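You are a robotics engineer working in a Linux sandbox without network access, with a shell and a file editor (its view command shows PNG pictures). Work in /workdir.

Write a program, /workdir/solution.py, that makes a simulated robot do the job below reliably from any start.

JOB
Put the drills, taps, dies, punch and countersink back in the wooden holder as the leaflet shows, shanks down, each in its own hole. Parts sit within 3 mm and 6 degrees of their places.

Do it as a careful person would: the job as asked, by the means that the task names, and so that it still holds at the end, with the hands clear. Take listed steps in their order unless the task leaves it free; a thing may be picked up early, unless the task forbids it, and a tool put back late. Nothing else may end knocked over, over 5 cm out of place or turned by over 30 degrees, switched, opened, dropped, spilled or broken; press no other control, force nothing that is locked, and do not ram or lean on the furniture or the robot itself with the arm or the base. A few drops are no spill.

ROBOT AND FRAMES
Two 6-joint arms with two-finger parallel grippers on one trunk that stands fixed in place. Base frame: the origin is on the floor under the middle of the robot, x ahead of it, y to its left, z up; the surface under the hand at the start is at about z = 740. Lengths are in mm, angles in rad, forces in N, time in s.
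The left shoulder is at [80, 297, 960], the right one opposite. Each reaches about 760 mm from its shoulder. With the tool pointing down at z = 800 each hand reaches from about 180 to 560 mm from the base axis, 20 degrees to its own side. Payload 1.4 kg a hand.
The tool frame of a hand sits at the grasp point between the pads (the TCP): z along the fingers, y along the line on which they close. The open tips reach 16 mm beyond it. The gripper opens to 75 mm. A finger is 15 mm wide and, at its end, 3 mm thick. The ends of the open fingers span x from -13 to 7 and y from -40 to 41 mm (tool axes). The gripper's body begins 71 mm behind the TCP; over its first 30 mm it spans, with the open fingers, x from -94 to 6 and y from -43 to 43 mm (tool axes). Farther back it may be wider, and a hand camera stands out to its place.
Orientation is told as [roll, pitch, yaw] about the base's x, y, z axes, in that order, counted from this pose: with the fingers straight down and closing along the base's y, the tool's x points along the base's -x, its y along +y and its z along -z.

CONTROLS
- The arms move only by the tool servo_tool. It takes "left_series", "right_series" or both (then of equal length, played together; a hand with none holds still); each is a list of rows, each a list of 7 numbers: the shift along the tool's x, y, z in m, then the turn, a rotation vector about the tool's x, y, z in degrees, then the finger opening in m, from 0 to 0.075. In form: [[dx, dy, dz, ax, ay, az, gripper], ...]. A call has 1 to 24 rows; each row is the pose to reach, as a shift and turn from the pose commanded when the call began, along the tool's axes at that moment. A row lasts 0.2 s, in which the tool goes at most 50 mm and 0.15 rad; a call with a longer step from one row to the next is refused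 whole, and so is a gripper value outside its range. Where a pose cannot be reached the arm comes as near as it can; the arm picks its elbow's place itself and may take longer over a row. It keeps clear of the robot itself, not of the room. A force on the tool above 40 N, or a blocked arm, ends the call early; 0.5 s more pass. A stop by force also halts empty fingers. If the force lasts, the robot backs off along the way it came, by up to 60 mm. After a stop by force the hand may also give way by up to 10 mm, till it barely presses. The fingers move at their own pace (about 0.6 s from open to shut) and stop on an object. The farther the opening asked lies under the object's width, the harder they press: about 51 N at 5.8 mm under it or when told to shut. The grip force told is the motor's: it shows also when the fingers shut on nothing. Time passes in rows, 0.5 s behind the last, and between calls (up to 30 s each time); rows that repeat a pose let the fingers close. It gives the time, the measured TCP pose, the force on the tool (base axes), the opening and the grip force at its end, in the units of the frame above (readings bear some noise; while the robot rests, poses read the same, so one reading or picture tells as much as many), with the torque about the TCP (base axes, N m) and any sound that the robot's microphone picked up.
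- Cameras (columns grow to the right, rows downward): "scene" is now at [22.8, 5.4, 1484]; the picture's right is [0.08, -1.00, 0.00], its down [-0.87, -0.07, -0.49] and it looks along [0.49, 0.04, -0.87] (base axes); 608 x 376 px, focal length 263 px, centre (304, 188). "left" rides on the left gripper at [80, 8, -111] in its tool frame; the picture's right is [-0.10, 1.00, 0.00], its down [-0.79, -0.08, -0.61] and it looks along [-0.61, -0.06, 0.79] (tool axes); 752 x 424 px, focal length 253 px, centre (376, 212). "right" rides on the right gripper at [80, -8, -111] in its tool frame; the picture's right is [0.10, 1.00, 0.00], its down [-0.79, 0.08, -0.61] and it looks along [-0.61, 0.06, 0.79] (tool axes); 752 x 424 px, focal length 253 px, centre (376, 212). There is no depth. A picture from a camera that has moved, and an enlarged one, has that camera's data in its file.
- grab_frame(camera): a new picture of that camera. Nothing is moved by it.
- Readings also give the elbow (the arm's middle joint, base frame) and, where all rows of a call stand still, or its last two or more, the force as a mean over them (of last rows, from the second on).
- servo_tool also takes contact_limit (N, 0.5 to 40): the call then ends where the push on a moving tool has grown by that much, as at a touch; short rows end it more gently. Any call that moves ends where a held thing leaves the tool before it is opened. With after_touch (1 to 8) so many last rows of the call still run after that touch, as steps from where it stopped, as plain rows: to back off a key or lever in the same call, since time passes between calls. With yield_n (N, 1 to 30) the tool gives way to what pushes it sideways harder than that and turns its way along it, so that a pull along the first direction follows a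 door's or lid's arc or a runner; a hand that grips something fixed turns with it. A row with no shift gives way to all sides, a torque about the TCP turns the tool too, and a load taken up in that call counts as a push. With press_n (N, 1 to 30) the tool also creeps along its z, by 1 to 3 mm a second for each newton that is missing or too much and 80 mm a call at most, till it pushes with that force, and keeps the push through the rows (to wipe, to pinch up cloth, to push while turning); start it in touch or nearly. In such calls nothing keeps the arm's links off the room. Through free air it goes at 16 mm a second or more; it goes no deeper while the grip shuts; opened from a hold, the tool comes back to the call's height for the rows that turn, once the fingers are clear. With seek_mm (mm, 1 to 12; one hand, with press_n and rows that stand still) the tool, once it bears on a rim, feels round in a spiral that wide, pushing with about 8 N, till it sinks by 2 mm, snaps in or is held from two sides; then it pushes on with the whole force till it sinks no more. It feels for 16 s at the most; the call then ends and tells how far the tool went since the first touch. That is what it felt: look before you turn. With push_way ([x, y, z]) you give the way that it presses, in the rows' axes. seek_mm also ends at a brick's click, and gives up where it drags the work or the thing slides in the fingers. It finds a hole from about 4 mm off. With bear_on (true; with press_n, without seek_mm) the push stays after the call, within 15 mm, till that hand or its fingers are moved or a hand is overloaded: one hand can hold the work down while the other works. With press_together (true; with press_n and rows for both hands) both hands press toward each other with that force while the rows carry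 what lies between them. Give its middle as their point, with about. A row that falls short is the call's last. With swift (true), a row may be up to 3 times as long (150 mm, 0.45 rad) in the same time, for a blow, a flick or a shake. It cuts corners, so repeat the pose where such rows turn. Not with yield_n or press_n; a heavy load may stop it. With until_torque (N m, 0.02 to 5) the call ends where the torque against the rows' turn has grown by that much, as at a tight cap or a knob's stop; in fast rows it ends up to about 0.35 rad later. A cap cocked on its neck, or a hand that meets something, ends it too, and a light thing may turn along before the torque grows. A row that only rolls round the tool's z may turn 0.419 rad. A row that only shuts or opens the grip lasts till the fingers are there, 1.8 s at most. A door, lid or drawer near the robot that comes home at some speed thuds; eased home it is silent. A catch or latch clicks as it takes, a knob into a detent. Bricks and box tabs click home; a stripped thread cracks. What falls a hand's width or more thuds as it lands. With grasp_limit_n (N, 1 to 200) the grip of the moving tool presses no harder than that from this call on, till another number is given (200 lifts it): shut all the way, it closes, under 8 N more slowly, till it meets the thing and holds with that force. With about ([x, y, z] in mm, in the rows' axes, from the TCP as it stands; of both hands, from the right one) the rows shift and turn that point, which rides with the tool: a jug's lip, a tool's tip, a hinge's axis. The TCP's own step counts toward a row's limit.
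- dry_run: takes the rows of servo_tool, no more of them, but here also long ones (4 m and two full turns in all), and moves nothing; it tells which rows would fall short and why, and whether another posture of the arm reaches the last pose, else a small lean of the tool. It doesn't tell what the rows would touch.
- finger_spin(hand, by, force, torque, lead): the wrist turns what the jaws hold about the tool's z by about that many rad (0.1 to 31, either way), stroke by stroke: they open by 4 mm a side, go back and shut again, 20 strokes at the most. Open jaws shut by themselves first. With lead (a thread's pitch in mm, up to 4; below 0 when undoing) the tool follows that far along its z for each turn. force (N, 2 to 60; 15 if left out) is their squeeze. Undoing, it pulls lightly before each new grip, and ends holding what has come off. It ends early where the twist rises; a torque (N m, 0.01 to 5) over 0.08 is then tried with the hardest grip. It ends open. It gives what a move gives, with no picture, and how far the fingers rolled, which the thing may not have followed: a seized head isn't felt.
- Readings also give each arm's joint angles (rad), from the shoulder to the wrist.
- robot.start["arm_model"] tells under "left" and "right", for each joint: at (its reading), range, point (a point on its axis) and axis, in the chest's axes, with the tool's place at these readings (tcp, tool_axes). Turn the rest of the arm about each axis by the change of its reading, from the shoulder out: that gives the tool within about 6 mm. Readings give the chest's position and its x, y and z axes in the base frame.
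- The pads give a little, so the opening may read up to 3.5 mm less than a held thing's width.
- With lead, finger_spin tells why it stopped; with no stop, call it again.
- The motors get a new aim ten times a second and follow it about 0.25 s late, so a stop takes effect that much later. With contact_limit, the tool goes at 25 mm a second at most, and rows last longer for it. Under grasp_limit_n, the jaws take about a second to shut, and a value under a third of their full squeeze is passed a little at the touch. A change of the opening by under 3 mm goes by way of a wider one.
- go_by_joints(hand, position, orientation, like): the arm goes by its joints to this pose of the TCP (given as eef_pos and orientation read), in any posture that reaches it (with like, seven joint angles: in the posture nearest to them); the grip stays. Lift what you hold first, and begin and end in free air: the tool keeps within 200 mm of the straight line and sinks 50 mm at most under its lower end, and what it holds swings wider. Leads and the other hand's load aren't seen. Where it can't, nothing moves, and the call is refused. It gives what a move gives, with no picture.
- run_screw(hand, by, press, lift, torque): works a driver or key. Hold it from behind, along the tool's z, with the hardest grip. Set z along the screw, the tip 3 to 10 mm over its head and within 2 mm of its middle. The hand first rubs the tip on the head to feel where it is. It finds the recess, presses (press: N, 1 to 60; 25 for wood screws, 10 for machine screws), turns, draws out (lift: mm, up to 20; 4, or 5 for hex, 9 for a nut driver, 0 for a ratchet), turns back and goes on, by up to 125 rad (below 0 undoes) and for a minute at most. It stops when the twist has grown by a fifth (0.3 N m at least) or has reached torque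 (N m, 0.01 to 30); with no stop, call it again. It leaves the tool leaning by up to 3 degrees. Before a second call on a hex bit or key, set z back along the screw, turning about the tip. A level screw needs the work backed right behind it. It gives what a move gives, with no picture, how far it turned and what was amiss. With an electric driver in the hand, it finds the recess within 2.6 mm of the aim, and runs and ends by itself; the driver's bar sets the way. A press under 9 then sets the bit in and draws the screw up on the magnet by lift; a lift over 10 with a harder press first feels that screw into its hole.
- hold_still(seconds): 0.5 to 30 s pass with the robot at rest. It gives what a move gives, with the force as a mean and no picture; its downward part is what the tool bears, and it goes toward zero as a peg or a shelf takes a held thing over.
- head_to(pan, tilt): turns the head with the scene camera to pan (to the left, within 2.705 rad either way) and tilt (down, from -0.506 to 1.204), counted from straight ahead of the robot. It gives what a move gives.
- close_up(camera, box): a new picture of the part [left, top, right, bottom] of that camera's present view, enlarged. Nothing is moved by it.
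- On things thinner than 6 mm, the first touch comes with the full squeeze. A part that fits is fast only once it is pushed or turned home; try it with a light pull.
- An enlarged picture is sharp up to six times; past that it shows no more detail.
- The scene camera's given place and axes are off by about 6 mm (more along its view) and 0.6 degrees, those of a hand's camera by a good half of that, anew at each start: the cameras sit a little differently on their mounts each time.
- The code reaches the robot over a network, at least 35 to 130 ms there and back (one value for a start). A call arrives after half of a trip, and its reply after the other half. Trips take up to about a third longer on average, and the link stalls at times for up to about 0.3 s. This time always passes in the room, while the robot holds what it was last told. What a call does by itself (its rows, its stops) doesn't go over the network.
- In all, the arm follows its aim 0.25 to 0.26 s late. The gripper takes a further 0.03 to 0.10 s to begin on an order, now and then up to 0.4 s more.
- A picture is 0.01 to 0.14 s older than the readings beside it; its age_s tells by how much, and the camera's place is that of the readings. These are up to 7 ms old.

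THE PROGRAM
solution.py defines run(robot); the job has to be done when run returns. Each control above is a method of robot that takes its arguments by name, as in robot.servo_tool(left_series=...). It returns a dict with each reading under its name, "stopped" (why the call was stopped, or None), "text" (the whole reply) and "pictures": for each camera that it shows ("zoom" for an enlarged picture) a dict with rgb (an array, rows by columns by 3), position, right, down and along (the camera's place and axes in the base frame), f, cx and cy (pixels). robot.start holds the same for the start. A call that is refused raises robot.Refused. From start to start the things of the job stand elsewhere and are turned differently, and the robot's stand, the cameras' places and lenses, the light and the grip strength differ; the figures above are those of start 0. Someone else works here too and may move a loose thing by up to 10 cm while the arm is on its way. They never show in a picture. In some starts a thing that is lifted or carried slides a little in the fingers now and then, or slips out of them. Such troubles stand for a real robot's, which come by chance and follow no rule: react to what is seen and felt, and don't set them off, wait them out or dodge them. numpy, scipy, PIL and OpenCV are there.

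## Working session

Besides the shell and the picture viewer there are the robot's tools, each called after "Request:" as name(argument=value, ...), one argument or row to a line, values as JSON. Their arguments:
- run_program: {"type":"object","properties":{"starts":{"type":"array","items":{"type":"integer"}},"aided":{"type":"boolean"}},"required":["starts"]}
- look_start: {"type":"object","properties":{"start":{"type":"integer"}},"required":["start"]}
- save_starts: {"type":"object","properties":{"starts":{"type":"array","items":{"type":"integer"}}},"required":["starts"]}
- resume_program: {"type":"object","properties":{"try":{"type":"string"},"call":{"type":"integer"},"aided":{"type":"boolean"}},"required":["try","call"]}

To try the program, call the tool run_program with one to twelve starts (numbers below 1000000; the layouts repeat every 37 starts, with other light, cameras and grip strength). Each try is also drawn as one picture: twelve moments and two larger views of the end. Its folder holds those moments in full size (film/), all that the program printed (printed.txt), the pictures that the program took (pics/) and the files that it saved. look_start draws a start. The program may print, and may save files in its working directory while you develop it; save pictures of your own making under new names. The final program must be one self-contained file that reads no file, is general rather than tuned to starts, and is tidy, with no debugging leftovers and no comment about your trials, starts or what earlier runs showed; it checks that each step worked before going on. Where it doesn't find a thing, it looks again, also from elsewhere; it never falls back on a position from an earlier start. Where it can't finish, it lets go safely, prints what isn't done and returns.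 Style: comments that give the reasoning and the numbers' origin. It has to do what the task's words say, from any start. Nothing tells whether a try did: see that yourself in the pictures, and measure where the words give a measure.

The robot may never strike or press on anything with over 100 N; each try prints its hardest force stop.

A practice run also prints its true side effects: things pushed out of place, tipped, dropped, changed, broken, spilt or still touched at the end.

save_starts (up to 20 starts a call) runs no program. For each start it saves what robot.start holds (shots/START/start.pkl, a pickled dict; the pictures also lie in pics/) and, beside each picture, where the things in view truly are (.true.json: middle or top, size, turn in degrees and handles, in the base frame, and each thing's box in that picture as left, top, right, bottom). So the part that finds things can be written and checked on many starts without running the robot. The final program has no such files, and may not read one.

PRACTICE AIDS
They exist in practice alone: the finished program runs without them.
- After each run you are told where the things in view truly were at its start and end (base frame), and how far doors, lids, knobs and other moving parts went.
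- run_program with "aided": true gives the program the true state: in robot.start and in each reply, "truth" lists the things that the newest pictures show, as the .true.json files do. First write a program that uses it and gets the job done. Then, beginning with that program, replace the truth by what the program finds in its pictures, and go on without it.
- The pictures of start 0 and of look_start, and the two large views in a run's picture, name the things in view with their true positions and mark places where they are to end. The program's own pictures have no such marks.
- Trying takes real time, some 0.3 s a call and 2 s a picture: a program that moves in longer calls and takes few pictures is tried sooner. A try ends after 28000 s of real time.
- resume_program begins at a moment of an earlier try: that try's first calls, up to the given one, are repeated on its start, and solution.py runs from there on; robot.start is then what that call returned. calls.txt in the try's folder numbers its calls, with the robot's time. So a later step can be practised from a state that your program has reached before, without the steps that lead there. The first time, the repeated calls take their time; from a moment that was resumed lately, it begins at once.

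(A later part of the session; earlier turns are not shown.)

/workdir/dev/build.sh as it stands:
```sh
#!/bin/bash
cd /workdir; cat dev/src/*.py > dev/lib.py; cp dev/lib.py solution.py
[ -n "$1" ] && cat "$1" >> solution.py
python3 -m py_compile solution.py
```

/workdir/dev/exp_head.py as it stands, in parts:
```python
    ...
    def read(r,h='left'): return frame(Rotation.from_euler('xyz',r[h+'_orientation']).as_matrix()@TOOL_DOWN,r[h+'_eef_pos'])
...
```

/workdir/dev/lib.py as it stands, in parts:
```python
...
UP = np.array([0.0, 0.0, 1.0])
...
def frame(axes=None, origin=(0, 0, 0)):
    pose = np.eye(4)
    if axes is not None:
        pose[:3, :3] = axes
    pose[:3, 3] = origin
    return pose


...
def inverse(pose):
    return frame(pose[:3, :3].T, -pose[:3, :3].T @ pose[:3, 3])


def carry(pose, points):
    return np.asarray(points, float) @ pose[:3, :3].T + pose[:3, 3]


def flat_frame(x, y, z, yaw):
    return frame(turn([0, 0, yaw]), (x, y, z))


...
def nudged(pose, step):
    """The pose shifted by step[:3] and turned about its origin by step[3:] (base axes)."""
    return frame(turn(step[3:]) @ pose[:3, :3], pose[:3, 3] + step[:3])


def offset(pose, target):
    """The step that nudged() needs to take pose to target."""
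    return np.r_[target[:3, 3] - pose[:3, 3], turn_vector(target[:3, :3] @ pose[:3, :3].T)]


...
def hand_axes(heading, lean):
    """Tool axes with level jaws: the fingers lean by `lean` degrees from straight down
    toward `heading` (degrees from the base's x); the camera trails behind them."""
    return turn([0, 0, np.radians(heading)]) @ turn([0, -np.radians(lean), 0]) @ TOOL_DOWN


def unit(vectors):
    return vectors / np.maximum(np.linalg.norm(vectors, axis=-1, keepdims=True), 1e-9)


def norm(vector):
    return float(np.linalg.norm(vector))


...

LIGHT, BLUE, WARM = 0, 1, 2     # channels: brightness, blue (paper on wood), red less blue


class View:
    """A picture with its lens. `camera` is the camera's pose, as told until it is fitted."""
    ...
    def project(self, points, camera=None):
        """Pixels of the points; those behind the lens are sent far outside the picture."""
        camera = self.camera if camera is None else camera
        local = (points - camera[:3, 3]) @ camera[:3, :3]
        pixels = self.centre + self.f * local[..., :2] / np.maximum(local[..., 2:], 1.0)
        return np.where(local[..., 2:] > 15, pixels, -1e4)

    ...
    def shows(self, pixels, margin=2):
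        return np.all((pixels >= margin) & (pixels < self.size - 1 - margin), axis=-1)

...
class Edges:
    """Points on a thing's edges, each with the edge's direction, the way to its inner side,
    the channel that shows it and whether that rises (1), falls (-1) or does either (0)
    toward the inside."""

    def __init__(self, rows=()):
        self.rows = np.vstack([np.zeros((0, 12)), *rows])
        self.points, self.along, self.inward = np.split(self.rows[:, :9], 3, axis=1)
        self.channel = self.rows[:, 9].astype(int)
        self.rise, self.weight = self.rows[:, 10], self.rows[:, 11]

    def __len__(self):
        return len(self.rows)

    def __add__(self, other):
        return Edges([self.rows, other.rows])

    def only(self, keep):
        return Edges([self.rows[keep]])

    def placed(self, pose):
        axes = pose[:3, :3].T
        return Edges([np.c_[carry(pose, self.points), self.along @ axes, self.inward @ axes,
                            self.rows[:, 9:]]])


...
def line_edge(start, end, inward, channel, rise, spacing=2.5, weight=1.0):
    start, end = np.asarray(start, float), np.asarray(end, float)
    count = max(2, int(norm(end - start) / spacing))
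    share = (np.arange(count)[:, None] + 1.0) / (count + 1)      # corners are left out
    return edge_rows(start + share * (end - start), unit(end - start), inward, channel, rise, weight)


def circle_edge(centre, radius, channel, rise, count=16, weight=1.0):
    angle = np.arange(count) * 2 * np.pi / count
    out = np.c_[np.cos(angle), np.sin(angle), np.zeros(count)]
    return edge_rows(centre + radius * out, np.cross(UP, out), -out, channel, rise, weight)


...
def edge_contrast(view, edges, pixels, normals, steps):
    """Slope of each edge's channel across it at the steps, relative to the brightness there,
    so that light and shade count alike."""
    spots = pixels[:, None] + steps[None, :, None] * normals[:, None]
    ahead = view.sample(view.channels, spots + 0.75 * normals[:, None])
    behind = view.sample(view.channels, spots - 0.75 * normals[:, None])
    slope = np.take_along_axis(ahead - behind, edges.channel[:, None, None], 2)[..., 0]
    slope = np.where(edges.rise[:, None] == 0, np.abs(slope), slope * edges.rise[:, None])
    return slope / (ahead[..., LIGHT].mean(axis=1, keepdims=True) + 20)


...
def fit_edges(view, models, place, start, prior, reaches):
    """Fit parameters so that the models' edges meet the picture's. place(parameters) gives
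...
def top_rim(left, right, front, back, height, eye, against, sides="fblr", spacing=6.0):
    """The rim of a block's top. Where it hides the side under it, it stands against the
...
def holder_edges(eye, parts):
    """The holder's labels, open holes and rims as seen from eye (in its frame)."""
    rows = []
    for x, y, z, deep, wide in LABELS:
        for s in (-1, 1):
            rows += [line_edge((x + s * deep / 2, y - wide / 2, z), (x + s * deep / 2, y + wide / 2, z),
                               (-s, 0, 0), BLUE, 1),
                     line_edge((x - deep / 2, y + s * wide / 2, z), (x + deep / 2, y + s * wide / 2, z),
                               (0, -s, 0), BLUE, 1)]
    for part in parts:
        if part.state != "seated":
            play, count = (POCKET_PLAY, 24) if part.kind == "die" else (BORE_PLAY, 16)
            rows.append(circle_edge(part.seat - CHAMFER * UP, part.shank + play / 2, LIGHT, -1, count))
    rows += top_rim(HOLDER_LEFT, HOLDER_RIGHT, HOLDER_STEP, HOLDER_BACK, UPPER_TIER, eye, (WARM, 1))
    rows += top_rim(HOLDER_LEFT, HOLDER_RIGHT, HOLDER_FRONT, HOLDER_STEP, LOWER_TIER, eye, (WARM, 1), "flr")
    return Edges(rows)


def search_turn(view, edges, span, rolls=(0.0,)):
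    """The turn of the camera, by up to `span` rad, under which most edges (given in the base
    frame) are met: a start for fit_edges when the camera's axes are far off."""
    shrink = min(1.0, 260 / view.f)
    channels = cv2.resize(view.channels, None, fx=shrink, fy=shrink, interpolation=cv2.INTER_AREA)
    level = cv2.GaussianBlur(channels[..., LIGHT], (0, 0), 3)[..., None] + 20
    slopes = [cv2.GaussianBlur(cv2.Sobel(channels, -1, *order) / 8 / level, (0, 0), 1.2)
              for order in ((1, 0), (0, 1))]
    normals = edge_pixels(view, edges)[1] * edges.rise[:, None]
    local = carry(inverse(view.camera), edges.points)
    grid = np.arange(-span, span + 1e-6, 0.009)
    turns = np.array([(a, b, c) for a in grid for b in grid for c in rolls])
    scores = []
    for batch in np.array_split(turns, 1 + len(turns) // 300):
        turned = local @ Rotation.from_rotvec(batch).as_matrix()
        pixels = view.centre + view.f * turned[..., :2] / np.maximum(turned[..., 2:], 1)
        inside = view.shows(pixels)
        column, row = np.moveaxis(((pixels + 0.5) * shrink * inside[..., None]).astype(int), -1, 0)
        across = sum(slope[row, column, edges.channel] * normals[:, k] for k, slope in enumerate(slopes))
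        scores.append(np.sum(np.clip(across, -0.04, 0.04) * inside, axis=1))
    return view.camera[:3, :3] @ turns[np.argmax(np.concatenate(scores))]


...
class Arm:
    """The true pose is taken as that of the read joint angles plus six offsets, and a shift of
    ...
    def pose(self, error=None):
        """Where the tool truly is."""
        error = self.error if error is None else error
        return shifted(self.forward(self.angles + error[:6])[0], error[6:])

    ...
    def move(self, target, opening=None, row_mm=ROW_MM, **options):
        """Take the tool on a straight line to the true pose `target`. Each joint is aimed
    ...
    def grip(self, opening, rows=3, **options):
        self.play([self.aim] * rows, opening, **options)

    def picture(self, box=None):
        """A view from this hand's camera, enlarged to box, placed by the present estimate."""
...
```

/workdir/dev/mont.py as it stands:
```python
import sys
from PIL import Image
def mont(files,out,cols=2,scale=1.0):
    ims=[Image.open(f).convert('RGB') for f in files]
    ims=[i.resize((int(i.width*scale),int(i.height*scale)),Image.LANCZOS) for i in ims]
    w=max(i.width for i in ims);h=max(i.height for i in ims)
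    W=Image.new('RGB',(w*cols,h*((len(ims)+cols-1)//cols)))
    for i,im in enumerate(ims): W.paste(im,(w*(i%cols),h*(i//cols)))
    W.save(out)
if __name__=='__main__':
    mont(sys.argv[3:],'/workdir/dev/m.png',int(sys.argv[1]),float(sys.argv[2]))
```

```bash
cd /workdir && cat > dev/src/20_things.py <<'EOF'
# ---------------------------------------------------------------------------------------
# The things of the job, measured in enlarged pictures. Heights count from the bench.
# ---------------------------------------------------------------------------------------

BENCH_Z = 740.0

# The holder's frame: origin under the M8 tap's hole, x toward the leaflet, y to the left.
COLUMNS = (0.0, -46.0, -98.0, -156.0, -210.0)
DRILL_ROW, TAP_ROW, DIE_ROW = 42.0, 0.0, -48.0
UPPER_TIER, LOWER_TIER = 31.0, 19.0
HOLDER_LEFT, HOLDER_RIGHT = 25.8, -233.9
HOLDER_FRONT, HOLDER_STEP, HOLDER_BACK = -86.0, -20.0, 61.7
CHAMFER = 1.1                               # at the mouth of every hole and pocket
BORE_PLAY, POCKET_PLAY = 0.72, 1.47         # on the diameter
BORE_FLOOR, POCKET_FLOOR = 7.0, 14.0
LABELS = (                                  # x, y, height, size along x, size along y
    *((25.3, y, UPPER_TIER, 9.3, 20.1) for y in COLUMNS[:4]),
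    *((-78.2, y, LOWER_TIER, 12.2, 30.1) for y in COLUMNS[:4]),
    (25.3, COLUMNS[4], UPPER_TIER, 9.3, 32.2), (-12.8, COLUMNS[4], UPPER_TIER, 9.3, 22.2))

# The wash rack's frame: origin under its middle, x along it. Each of its holes is bored for
# one shank, so a part's hole belongs to the rack's shape.
RACK_LENGTH, RACK_WIDTH = 216.0, 80.0
RACK_TOP, RACK_FLOOR, RACK_PLAY = 25.0, 5.0, 1.6


class Part:
    """A round part, in a frame with the origin in the middle of its foot and z along it.
    outline lists (height, radius); up to the height `plain` it is a smooth cylinder. seat is
    the mouth of its hole in the holder's frame, slot its place in the rack's."""

    def __init__(self, name, kind, outline, plain, row, column, slot=None):
        self.name, self.kind, self.plain = name, kind, plain
        self.outline = np.array(outline, float)
        self.length, self.radius = self.outline[-1, 0], self.outline[:, 1].max()
        self.shank = self.outline[0, 1]
        self.seat = np.array([row, COLUMNS[column], LOWER_TIER if kind == "die" else UPPER_TIER])
        self.depth = self.seat[2] - (POCKET_FLOOR if kind == "die" else BORE_FLOOR)
        self.slot = None if slot is None else np.array([*slot, RACK_FLOOR])
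        self.place = None       # "rack", "bench", "hand", "seat", or None while not found
        self.pose = None

    def radius_at(self, height):
        return np.interp(height, *self.outline.T)


def make_parts():
    """The parts in the order of the leaflet's steps."""
    def drill(column, width, length, slot):
        outline = [(0, width / 2), (length - 0.3 * width, width / 2), (length, 0.5)]
        return Part(f"{width} mm drill", "drill", outline, 0.35 * length, DRILL_ROW, column, slot)

    def tap(column, width, shank, neck, length, slot):
        outline = [(0, shank / 2), (neck, shank / 2), (neck + 0.1, width / 2), (length, width / 2)]
        return Part(f"M{width} tap", "tap", outline, neck, TAP_ROW, column, slot)

    def die(column, thread, width, height):
        outline = [(0, width / 2), (height, width / 2)]
        return Part(f"M{thread} die", "die", outline, height, DIE_ROW, column)

    return [drill(3, 14, 107, (-88, 21)), drill(2, 10.2, 89, (88, 21)),
            drill(1, 8.5, 79, (-44, -21)), drill(0, 6.8, 74, (44, -21)),
            Part("punch", "punch", [(0, 5), (63, 5), (89, 1)], 63, DRILL_ROW, 4, (0, 21)),
            tap(3, 16, 12, 44, 80, (0, -21)), tap(2, 12, 9, 45, 75, (88, -21)),
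            tap(1, 10, 7, 45, 70, (44, 21)), tap(0, 8, 6, 34, 56, (-44, 21)),
            Part("countersink", "countersink", [(0, 5), (38, 5), (38.1, 10), (44, 10), (54, 1)],
                 36, TAP_ROW, 4, (-88, -21)),
            die(3, 16, 45, 18), die(2, 12, 38, 14), die(1, 10, 30, 11), die(0, 8, 25, 9)]


# A finger's sections in the tool's axes: z, how far it reaches toward -x, its thickness.
FINGER = ((16, -6, 3), (0, -23, 7), (-25, -49, 12), (-48, -80, 21), (-55, -98, 24), (-68, -98, 24))
FINGER_BACK = 6.5       # the straight edge that faces the camera


def block(x, y, z):
    return np.array([[[(a, b, c) for b in y] for a in x] for c in z], float)


def gripper_blocks(gap):
    """The gripper as convex blocks of 2 x 2 x 2 corners: ten of the fingers, then the body,
    its two motors, the camera and its stalk."""
    blocks = [np.concatenate([block((reach, FINGER_BACK), (s * gap / 2, s * (gap / 2 + thick)), (z,))
                              for z, reach, thick in FINGER[i:i + 2]])
              for i in range(len(FINGER) - 1) for s in (-1, 1)]
    camera = [[[(x, y, z) for y in (-24, 24)] for x, z in pair]
              for pair in (((86, -111), (100, -129)), ((69, -124), (82, -142)))]
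    return blocks + [block((-100, 6), (-43, 43), (-62, -92)), block((-77, -17), (-30, 30), (-92, -200)),
                     block((-130, -77), (-30, 30), (-130, -190)), np.array(camera, float),
                     block((-17, 70), (-14, 14), (-118, -134))]


@lru_cache(maxsize=None)
def gripper_skin(gap):
    """Points on the gripper's surface, closest at the fingers' ends."""
    points = []
    for index, corners in enumerate(gripper_blocks(gap)):
        spacing = 5 if index < 4 else 11
        inner = True
        for axis in range(3):
            low, high = np.split(corners, 2, axis)
            count = 2 + int(np.linalg.norm(high - low, axis=-1).max() / spacing)
            share = np.linspace(0, 1, count).reshape([-1 if a == axis else 1 for a in range(4)])
            corners = low + share * (high - low)
            inner = inner & (share > 0) & (share < 1)
        points.append(corners[~inner[..., 0]])
    return np.vstack(points)


def part_shell(part):
    """Points round a part's outline, in its frame."""
    angle = np.arange(12) * np.pi / 6
    return np.array([(radius * np.cos(a), radius * np.sin(a), height)
                     for height, radius in part.outline for a in angle])


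EOF
sed -i '1s/^/from functools import lru_cache\n\n/' dev/src/10_geometry.py
python3 - <<'EOF'
import re
s=open('/workdir/dev/src/30_edges.py').read()
s=s.replace('''LIGHT, BLUE, WARM = 0, 1, 2     # channels: brightness, blue (paper on wood), red less blue
''','''LIGHT, BLUE, WARM = 0, 1, 2     # channels: brightness, blue (paper on wood), red less blue
''')
s=s.replace('''    the channel that shows it and whether that rises (1), falls (-1) or does either (0)
    toward the inside."""''','''    the channel that shows it and whether that rises (1) or falls (-1) toward the inside;
    with 0, any change of colour counts."""''')
s=s.replace('''    slope = np.where(edges.rise[:, None] == 0, np.abs(slope), slope * edges.rise[:, None])
''','''    either = np.linalg.norm((ahead - behind)[..., [LIGHT, WARM]], axis=-1)
    slope = np.where(edges.rise[:, None] == 0, either, slope * edges.rise[:, None])
''')
s=s.replace('if part.state != "seated":','if part.place != "seat":')
s=s.replace('''def search_turn(''','''def rack_edges(eye, parts):
    """The rack's rim and holes as seen from eye (in its frame)."""
    rows = top_rim(RACK_WIDTH / 2, -RACK_WIDTH / 2, -RACK_LENGTH / 2, RACK_LENGTH / 2, RACK_TOP,
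                   eye, (LIGHT, 0), spacing=4.0)
    rows += [circle_edge(part.slot + (RACK_TOP - RACK_FLOOR) * UP, part.shank + RACK_PLAY / 2, LIGHT, -1, 12)
             for part in parts if part.slot is not None]
    return Edges(rows)


def part_edges(part, eye, lowest=0.0):
    """A part's silhouette from the height `lowest` up, as seen from eye (in its frame)."""
    toward = unit(eye * [1, 1, 0])
    side = np.cross(UP, toward)
    sense = (LIGHT, -1) if part.kind == "drill" else (LIGHT, 0)     # drills are nearly black
    heights = np.unique(np.clip(np.r_[part.outline[:, 0], part.plain], lowest, None))
    rows = []
    for low, high in zip(heights, heights[1:]):
        if high - low > 3:
            # Flutes and threads make a ragged edge, which counts for less.
            weight = 1.0 if high <= part.plain or part.kind in ("punch", "countersink") else 0.15
            rows += [line_edge(*(h * UP + s * part.radius_at(h) * side for h in (low, high)),
                               -s * side, *sense, spacing=1.5, weight=weight) for s in (-1, 1)]
    ends = [(0.0, part.shank)] * (lowest == 0) + [(part.length, part.radius)] * (part.kind == "die")
    for height, radius in ends:
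        rim = circle_edge(height * UP, radius, *sense, count=48 if part.kind == "die" else 24)
        # Of a rim, that half stands against the background where one of its faces is hidden.
        side_shows = (rim[:, :3] - height * UP) @ toward > 0
        end_shows = eye[2] > height if height else eye[2] < 0
        rows.append(rim[side_shows != end_shows])
    return Edges(rows)


def unhidden(view, points, bodies):
    """Which points the convex bodies (sets of corners) leave in sight."""
    eye = view.camera[:3, 3]
    pixels, distance = view.project(points), np.linalg.norm(points - eye, axis=1)
    free = view.shows(pixels)
    for corners in bodies:
        outline = view.project(corners)
        outline = outline[outline[:, 0] > -1e4].astype(np.float32)
        if len(outline) > 2:
            hull = cv2.convexHull(outline)[:, 0]
            outward = unit((np.roll(hull, -1, axis=0) - hull)[:, ::-1] * [1, -1])
            outside = (pixels @ outward.T - np.sum(hull * outward, axis=1)).max(axis=1)
            near = np.linalg.norm(corners - eye, axis=1).min()
            free &= (outside > 1.5 + view.f / max(near, 50)) | (distance < near)    # 1 mm to spare
    return free


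def search_turn(''')
open('/workdir/dev/src/30_edges.py','w').write(s)
EOF
dev/build.sh; cd dev; python3 -c "
from lib import *
print(gripper_skin(30).shape, gripper_skin(30).min(0),gripper_skin(30).max(0))"
```

```text
(2476, 3) [-130.  -43. -200.] [100.  43.  16.]
```

```bash
cd /workdir && cat > dev/exp2.py <<'EOF'

import pickle
np.set_printoptions(linewidth=200,suppress=True,precision=1)
def run(robot):
    L,R=Arm(robot,'left'),Arm(robot,'right'); parts=make_parts(); H=flat_frame(550.6,135,740,0); log=[]
    W=dict(rack=np.array([533.6,305.1,np.radians(14.1)]),P=np.diag([5,5,.03])**2)
    K=lambda r:flat_frame(r[0],r[1],740,r[2])
    for p in parts[:9]: p.place='rack'
    def bodies():
        B=[carry(a.pose(),b.reshape(-1,3)) for a in (L,R) for b in gripper_blocks(a.gap)[:11]]
        for p in parts:
            if p.place=='rack': p.pose=K(W['rack'])@frame(None,p.slot)
            if p.place: B.append(carry(p.pose,part_shell(p)))
        return B
    def look(a,first=False,box=None,tag=''):
        v=a.picture(box); eye=v.camera[:3,3]; E=holder_edges(carry(inverse(H),eye),parts).placed(H); start=a.error.copy(); P=np.linalg.inv(a.spread)
        if first:
            w=search_turn(v,E.only(v.shows(v.project(E.points),-30)),.11,np.radians([-4,-2,0,2,4])); C=nudged(v.camera,np.r_[0,0,0,w])
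            x,I,met=fit_edges(v,[E],lambda x:[nudged(C,x)],np.zeros(6),np.diag([1/200]*3+[200]*3),(8,6,5,4,3,2)); C=nudged(C,x)
            Lc=np.linalg.cholesky(P).T
            a.error=least_squares(lambda e:np.r_[offset(a.pose(e)@a.mount,C)*[1,1,1,300,300,300],Lc@(e-start)],start).x
            v.camera=a.pose()@a.mount
        B=bodies(); E=E.only(unhidden(v,E.points,B)); k=K(W['rack'])
        F=rack_edges(carry(inverse(k),eye),parts); F=F.only(unhidden(v,carry(k,F.points),B))
        from scipy.linalg import block_diag
        z=v.f/253
        def place(e): C=a.pose(e[:9])@a.mount; return [C,inverse(K(e[9:]))@C]
        x,I,met=fit_edges(v,[E,F],place,np.r_[a.error,W['rack']],block_diag(P,np.linalg.inv(W['P'])),(6*z,4*z,2*z,2,1.5))
        before=a.pose(); a.error=x[:9]; S=np.linalg.inv(I); a.spread=S[:9,:9]; W['rack']=x[9:]; W['P']=S[9:,9:]+np.diag([.3,.3,.002])**2
        d=offset(before,a.pose()); print('look',tag,d[:3],np.degrees(d[3:]),np.round(met),len(E),len(F),'rack',W['rack'][:2],np.degrees(W['rack'][2]).round(1))
        v.camera=a.pose()@a.mount; log.append((dict(v.__dict__,channels=None,rgb=v.rgb.astype('u1')),a.gap,a.pose(),tag,k))
    def go(a,h,l,p,g=None,**k):
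        T=frame(hand_axes(h,l),p); a.move(T,g,**k); d=offset(T,a.pose()); print('go',np.array(p),d[:3],np.degrees(d[3:]),a.stopped,a.force,a.gap)
    go(R,0,15,[300,-190,960],30); go(L,0,15,[300,190,960],60)
    look(L,True);look(R,True)
    go(L,0,0,[340,230,900]); look(L); look(L,box=[288,130,464,229],tag='fingers')
    L.grip(25,5); look(L,box=[288,130,464,229],tag='fingers')
    go(R,55,20,[440,-110,860],70); look(R)
    p=parts[2]; bodies(); foot=p.pose[:3,3]; h,l=-10,30; g=foot+[0,0,62]
    go(L,h,l,g+[0,0,70]); look(L); bodies(); g=p.pose[:3,3]+[0,0,62]
    go(L,h,l,g+[0,0,35]); look(L,box=[188,20,564,232]); bodies(); g=p.pose[:3,3]+[0,0,62]
    go(L,h,l,g,row_mm=10); look(L,box=[238,50,514,205],tag='atgrip')
    L.grip(0,5); print('gap',L.gap,L.force); look(L,box=[238,50,514,205],tag='gripped')
    bodies(); hold=inverse(L.pose())@p.pose; p.place=None; print(hold)
    g=L.pose()[:3,3]
    go(L,h,l,g+[0,0,30],row_mm=6); look(L,box=[238,50,514,205],tag='lifted')
    go(L,h,l,g+[0,0,125])
    seat=carry(H,p.seat); h=-20
    def tip(pos,**k):
        A=hand_axes(h,l); go(L,h,l,pos-A@hold[:3,3],**k)
    tip(seat+[0,0,100]); look(L); tip(seat+[0,0,20]); look(L,box=[238,50,514,205],tag='hover')
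    tip(seat+[0,0,6],row_mm=5); look(L,box=[238,50,514,205],tag='hover')
    v=R.picture(); c=v.project(seat+[0,0,15]); look(R,box=[int(c[0]-94),int(c[1]-53),int(c[0]+94),int(c[1]+53)],tag='side')
    print('gap',L.gap)
    pickle.dump(log,open('log.pkl','wb'))
EOF
dev/build.sh dev/exp2.py
```

```text
(no output)
```

Request:
run_program(
  starts=[22],
)

```text
start 22: the program ran to its end; ended at 26 s after 30 calls; force stops 0; side effects: taps drill10 is still touched; picture: runs/013_start22/film.png
truly, at the start (base frame, mm): smallest twist drill middle [582.0, 295.0, 782.0], turned -76.0 degrees; smallest thread tap middle [486.0, 315.0, 773.0], turned -36.0 degrees; small twist drill middle [496.0, 274.0, 784.0], turned 4.0 degrees; small thread tap middle [571.0, 336.0, 780.0], turned 44.0 degrees; large twist drill middle [614.0, 347.0, 789.0], turned 84.0 degrees; large thread tap middle [624.0, 306.0, 782.0], turned 124.0 degrees; largest twist drill middle [443.0, 304.0, 798.0], turned 164.0 degrees; largest thread tap middle [539.0, 285.0, 785.0], turned -156.0 degrees; red dot punch middle [529.0, 326.0, 789.0], turned -116.0 degrees; gold countersink middle [415.0, 149.0, 767.0], turned -94.0 degrees; smallest thread die middle [406.0, 22.0, 744.0], turned 67.0 degrees; small thread die middle [429.0, -170.0, 745.0], turned -30.0 degrees; large thread die middle [510.0, -131.0, 747.0], turned -170.0 degrees; largest thread die middle [409.0, -59.0, 749.0], turned 95.0 degrees; pin link middle [395.0, -378.0, 760.0], turned -83.0 degrees; roller link middle [420.0, -470.0, 754.0], turned -76.0 degrees
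truly, at the end (base frame, mm): smallest twist drill middle [582.0, 295.0, 782.0], turned -76.0 degrees; smallest thread tap middle [486.0, 315.0, 773.0], turned -36.0 degrees; small twist drill middle [592.0, 90.0, 816.0], turned -5.0 degrees; small thread tap middle [571.0, 336.0, 780.0], turned 44.0 degrees; large twist drill middle [614.0, 347.0, 789.0], turned 84.0 degrees; large thread tap middle [624.0, 306.0, 782.0], turned 124.0 degrees; largest twist drill middle [443.0, 304.0, 798.0], turned 164.0 degrees; largest thread tap middle [539.0, 285.0, 785.0], turned -156.0 degrees; gold countersink middle [415.0, 149.0, 767.0], turned -94.0 degrees; smallest thread die middle [406.0, 22.0, 744.0], turned 67.0 degrees; small thread die middle [429.0, -170.0, 745.0], turned -30.0 degrees; large thread die middle [510.0, -131.0, 747.0], turned -170.0 degrees; largest thread die middle [409.0, -59.0, 749.0], turned 95.0 degrees; leaflet middle [693.0, -39.0, 887.0], turned -85.0 degrees; white wash rack middle [534.0, 305.0, 752.0], turned -76.0 degrees; pin link middle [531.0, -378.0, 760.0], turned -87.0 degrees
go [ 300 -190  960] [-1.1  0.7  0.9] [ 0.   0.3 -0.3] None [ 0.3 -0.6  3. ] 30.4
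go [300 190 960] [1.1 2.4 0.2] [0.1 0.1 0.3] None [ 4.4 -0.9  1.8] 60.0
look  [-0.4 -0.5  1.1] [0.1 0.1 0.1] [427.  81.] 482 85 rack [533.1 306.7] 14.3
look  [ 1.1 -2.4 -1.3] [ 0.3 -0.   0.3] [467.  88.] 594 103 rack [533.2 306.2] 14.2
go [340 230 900] [-1.   0.6  0.1] [-0.1 -0.2 -0.2] None [-5.9 -0.3 -1.4] 60.0
look  [ 1.9 -1.9  1.2] [ 0.  -0.3 -0.2] [293.  70.] 331 76 rack [533.1 306.6] 14.3
look fingers [-0.3 -0.2 -0.1] [-0.  -0.   0.1] [ 2. 24.] 2 36 rack [533.6 306.8] 14.2
look fingers [0.2 0.3 0. ] [ 0. -0. -0.] [27.  6.] 27 11 rack [533.4 306.7] 14.2
go [ 440 -110  860] [-1.9 -0.3  1.7] [ 0.1 -0.2  0.3] None [ 0.5 -0.3  1.2] 70.3
look  [ 2.5 -3.3 -1.7] [-0.4 -0.2 -0.2] [446.  34.] 566 39 rack [533.5 306.6] 14.2
go [496.  275.4 877. ] [-2.2 -1.2 -0.3] [ 0.2  0.4 -0.1] None [-7.9 -1.1 -0.4] 25.1
look  [-1.8  0.5  0.7] [0.1 0.2 0.1] [609.  72.] 694 77 rack [533.5 306.9] 14.0
go [495.9 275.9 842. ] [ 0.9 -1.7 -1.6] [-0.1 -0.1 -0.3] None [-2.5 -1.1  2.4] 25.1
look  [-0.1  0.1  0.4] [0.1 0.1 0. ] [178.  68.] 228 87 rack [533.3 307.1] 13.9
go [495.6 276.1 807. ] [-0.3 -0.2 -0.3] [ 0.1  0.3 -0.2] None [ 0.9 -0.4  1.5] 25.1
look atgrip [-0.4 -0.3  0.3] [ 0.   0.1 -0.2] [ 0. 67.] 3 88 rack [533.3 307.1] 14.1
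gap 7.0 [ 1.4 -1.2  2.8]
look gripped [-0.   0.1 -0. ] [ 0.1  0.  -0. ] [ 3. 71.] 4 85 rack [533.3 307.3] 14.1
[[-0.8  0.4 -0.5 30. ]
 [ 0.4  0.9 -0.   1.4]
 [ 0.4 -0.2 -0.9 53.8]
 [ 0.   0.   0.   1. ]]
go [494.8 275.2 836.6] [-0.5 -1.8 -1.3] [-0.3  0.1  0.1] None [-0.4 -0.2 -2.4] 7.0
look lifted [-0.   1.9 -0.9] [0.  0.1 0.3] [56. 68.] 75 96 rack [533.3 307.3] 14.1
go [494.8 275.2 931.6] [-1.5 -0.3  0.6] [ 0.3  0.1 -0. ] None [ 0.2  0.3 -3.6] 7.0
go [591.2  88.  932.6] [ 0.6  1.5 -3. ] [0.3 0.  0.3] None [-11.9   4.9  -3.9] 7.0
look  [-0.4 -0.7 -1.5] [ 0.2  0.2 -0.3] [26.  0.] 282 0 rack [533.3 307.3] 14.1
go [591.2  88.  852.6] [-0.4 -1.1 -2.9] [0.  0.3 0. ] None [-1.5  0.   1.1] 7.0
look hover [0.2 2.6 0.4] [-0.  -0.2  0.2] [163.   0.] 181 0 rack [533.3 307.3] 14.1
go [591.2  88.  838.6] [-0.5  0.3  1.6] [-0.   0.1  0.2] None [-4.9  1.   1. ] 7.0
look hover [ 0.3  0.8 -0.6] [ 0.  -0.1  0.1] [173.   0.] 198 0 rack [533.3 307.3] 14.1
look side [ 0.1 -0.3  0. ] [0.1 0.  0. ] [176.  26.] 362 42 rack [533.9 306.7] 14.0
gap 7.0
```

```bash
cd /workdir && ls runs/013_start22/pics/*zoom.png && python3 dev/mont.py 2 1 runs/013_start22/pics/*zoom.png
```

```text
runs/013_start22/pics/008_zoom.png
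runs/013_start22/pics/010_zoom.png
runs/013_start22/pics/017_zoom.png
runs/013_start22/pics/019_zoom.png
runs/013_start22/pics/022_zoom.png
runs/013_start22/pics/024_zoom.png
runs/013_start22/pics/030_zoom.png
runs/013_start22/pics/032_zoom.png
runs/013_start22/pics/034_zoom.png
```

View /workdir/dev/m.png

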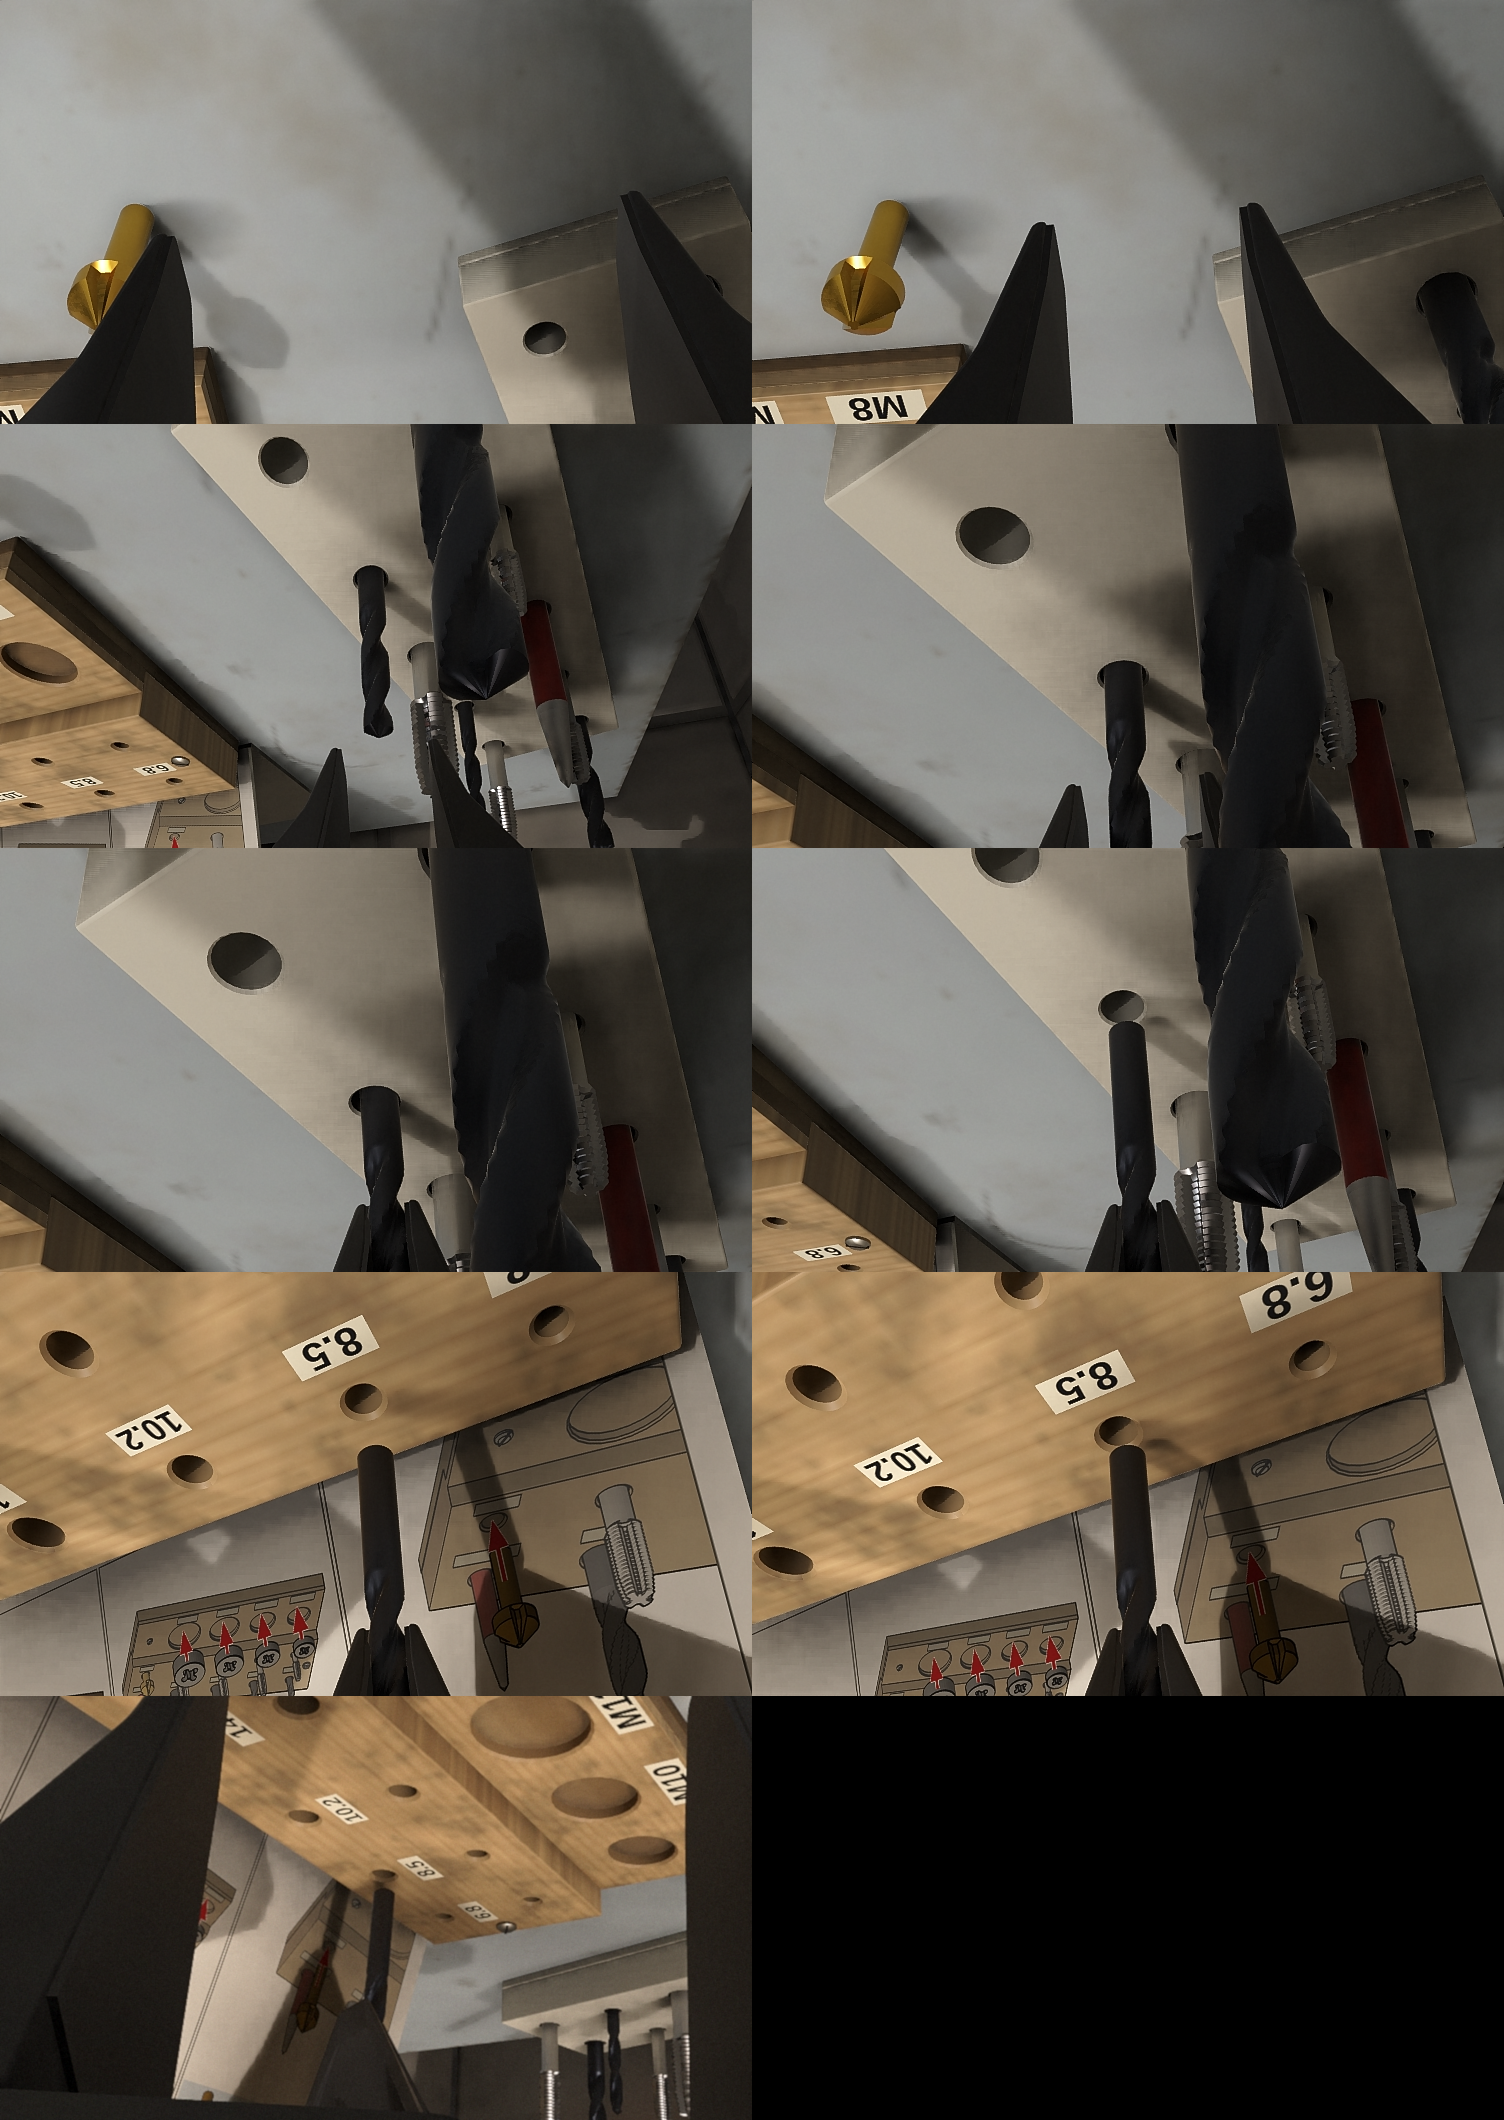

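```bash
cd /workdir && cat > dev/util.py <<'EOF'
import sys,pickle,json
sys.path.insert(0,'/workdir/dev')
from lib import *
np.set_printoptions(linewidth=200,suppress=True,precision=2)
def mkview(d):
    v=View.__new__(View); v.__dict__.update(d); v.rgb=v.rgb.astype('f4')
    smooth = cv2.GaussianBlur(v.rgb, (0, 0), 0.7)
    v.channels = np.dstack([smooth.mean(axis=2), smooth[..., 2], smooth[..., 0] - smooth[..., 2]])
    return v
def draw(v,sets,scale=2,gamma=.7):
    im=cv2.resize(((v.rgb/255)**gamma*255).astype('u1'),None,fx=scale,fy=scale,interpolation=cv2.INTER_CUBIC)
    for P,c in sets:
        for p in (v.project(P)+.5)*scale-.5:
            if abs(p).max()<5000: cv2.circle(im,tuple(np.round(p*16).astype(int)),12,c,-1,cv2.LINE_AA,4)
    return im
def save(im,name='/workdir/dev/m.png'): cv2.imwrite(name,np.ascontiguousarray(im[...,::-1]))
def grid(ims,cols):
    h=max(i.shape[0] for i in ims);w=max(i.shape[1] for i in ims)
    W=np.zeros((h*((len(ims)+cols-1)//cols),w*cols,3),'u1')
    for k,i in enumerate(ims): W[h*(k//cols):h*(k//cols)+i.shape[0],w*(k%cols):w*(k%cols)+i.shape[1]]=i
    return W
EOF
cat > dev/t1.py <<'EOF'
from util import *
log=pickle.load(open('/workdir/runs/013_start22/log.pkl','rb'))
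H=flat_frame(550.6,135,740,0); parts=make_parts()
v=mkview(log[-4][0]); E=holder_edges(carry(inverse(H),v.camera[:3,3]),parts).placed(H)
save(draw(v,[(E.points,(0,255,0))],2))
EOF
cd dev; python3 t1.py
```

```text
(no output)
```

View /workdir/dev/m.png

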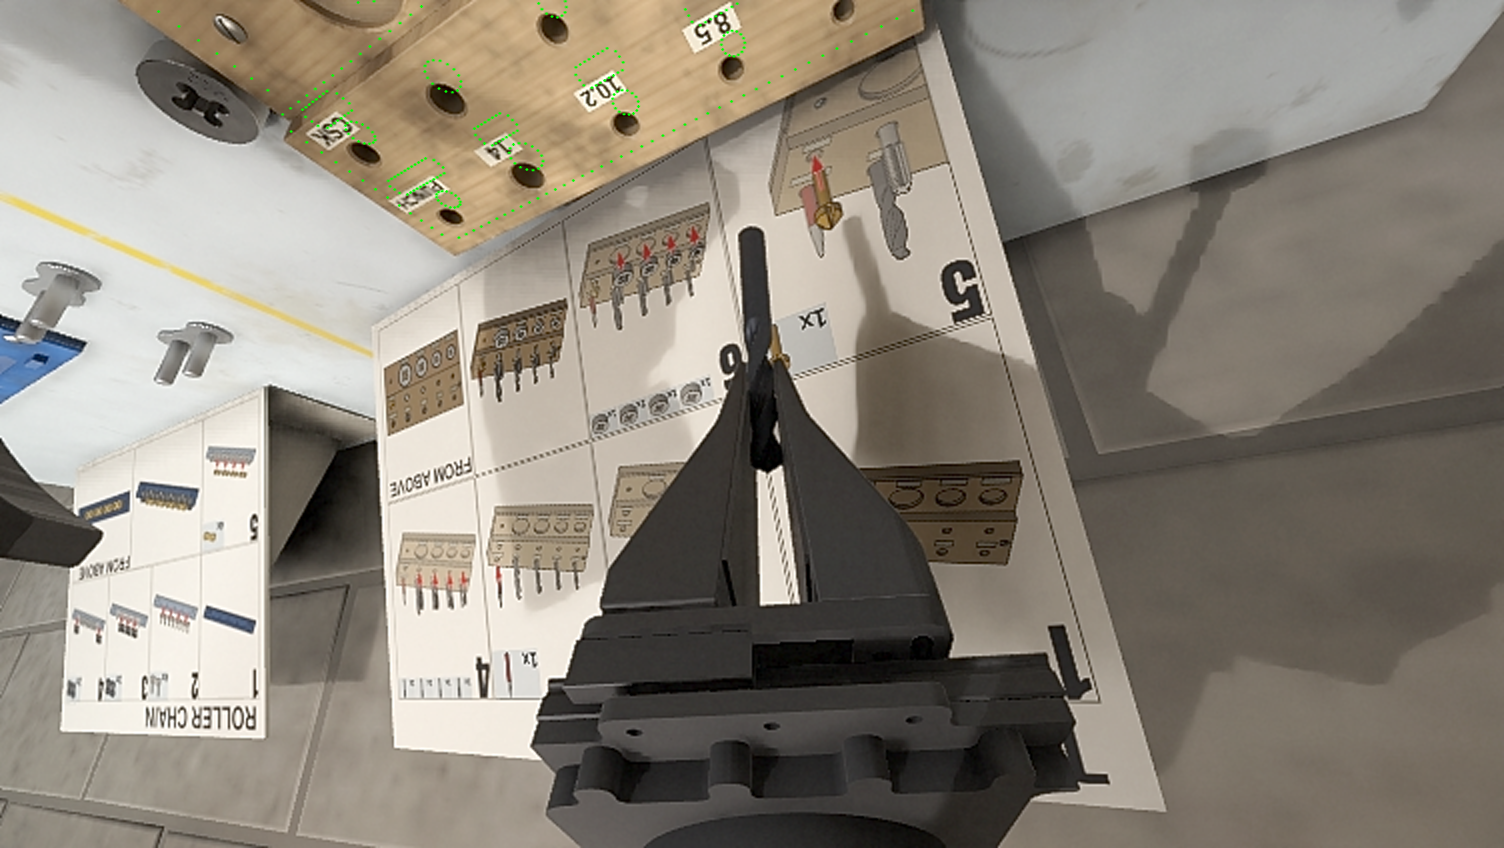

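```bash
cd /workdir && sed -n 26,34p runs/013_start22/calls.txt | cut -c1-300; ls runs/013_start22/pics | tr '\n' ' '; cat runs/013_start22/pics/028_left.json; cat > dev/t2.py <<'EOF'
from util import *
import glob
log=pickle.load(open('/workdir/runs/013_start22/log.pkl','rb'))
fs=sorted(f for f in glob.glob('/workdir/runs/013_start22/pics/*.json') if '/000_' not in f)
fs=[f for f in fs if '033' not in f]
for f,l in zip(fs,log):
    j=json.load(open(f)); C=frame(Rotation.from_matrix(np.array([j['right'],j['down'],j['along']]).T).as_matrix(),j['position'])
    d=offset(C,l[0]['camera']); print(f[-14:],d[:3],np.degrees(d[3:]),j.get('age_s'))
EOF
cd dev; python3 t2.py
```

```text
26 24.1 s close_up
27 25.4 s servo_tool
28 25.5 s close_up
29 25.6 s grab_frame
30 25.8 s close_up
000_left.json 000_left.png 000_right.json 000_right.png 000_scene.json 000_scene.png 003_left.json 003_left.png 004_right.json 004_right.png 007_left.json 007_left.png 008_zoom.json 008_zoom.png 010_zoom.json 010_zoom.png 013_right.json 013_right.png 015_left.json 015_left.png 017_zoom.json 017_zoom.png 019_zoom.json 019_zoom.png 022_zoom.json 022_zoom.png 024_zoom.json 024_zoom.png 028_left.json 028_left.png 030_zoom.json 030_zoom.png 032_zoom.json 032_zoom.png 033_right.json 033_right.png 034_zoom.json 034_zoom.png {"position": [471.2, 135.8, 983.5], "right": [0.4191, 0.9073, 0.0339], "down": [0.2752, -0.1625, 0.9476], "along": [0.8652, -0.3879, -0.3178], "f": 253.3, "cx": 376.0, "cy": 212.0, "age_s": 0.032}/003_left.json [5.52 1.75 2.54] [ 2.69  3.21 -0.35] 0.051
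004_right.json [-0.74 -6.54 -2.84] [ 0.11 -0.53  1.07] 0.049
/007_left.json [ 6.72 -0.63  4.95] [ 1.81  3.27 -0.52] 0.05
/008_zoom.json [ 6.17 -0.75  5.2 ] [ 1.78  3.17 -0.47] 0.022
/010_zoom.json [ 6.67 -0.35  4.21] [ 1.77  3.2  -0.55] 0.022
013_right.json [ 2.39 -6.56 -3.77] [-0.06 -0.87  0.81] 0.045
/015_left.json [ 1.89 -2.43  0.68] [1.26 3.74 0.07] 0.022
/017_zoom.json [ 1.81 -2.23  1.4 ] [1.27 3.77 0.02] 0.031
/019_zoom.json [ 1.82 -2.35  1.98] [ 1.33  3.83 -0.07] 0.025
/022_zoom.json [ 1.75 -2.3   2.23] [ 1.42  3.9  -0.12] 0.045
/024_zoom.json [ 1.77 -0.64  1.31] [1.42 4.03 0.16] 0.042
/028_left.json [5.14 2.79 1.07] [ 2.8   3.21 -0.06] 0.032
/030_zoom.json [ 3.33  5.16 -0.66] [2.91 3.26 0.13] 0.02
/032_zoom.json [ 3.62  5.63 -0.19] [2.85 3.06 0.17] 0.042
/034_zoom.json [ 1.91 -7.72 -3.6 ] [ 0.   -0.81  0.78] 0.041
```

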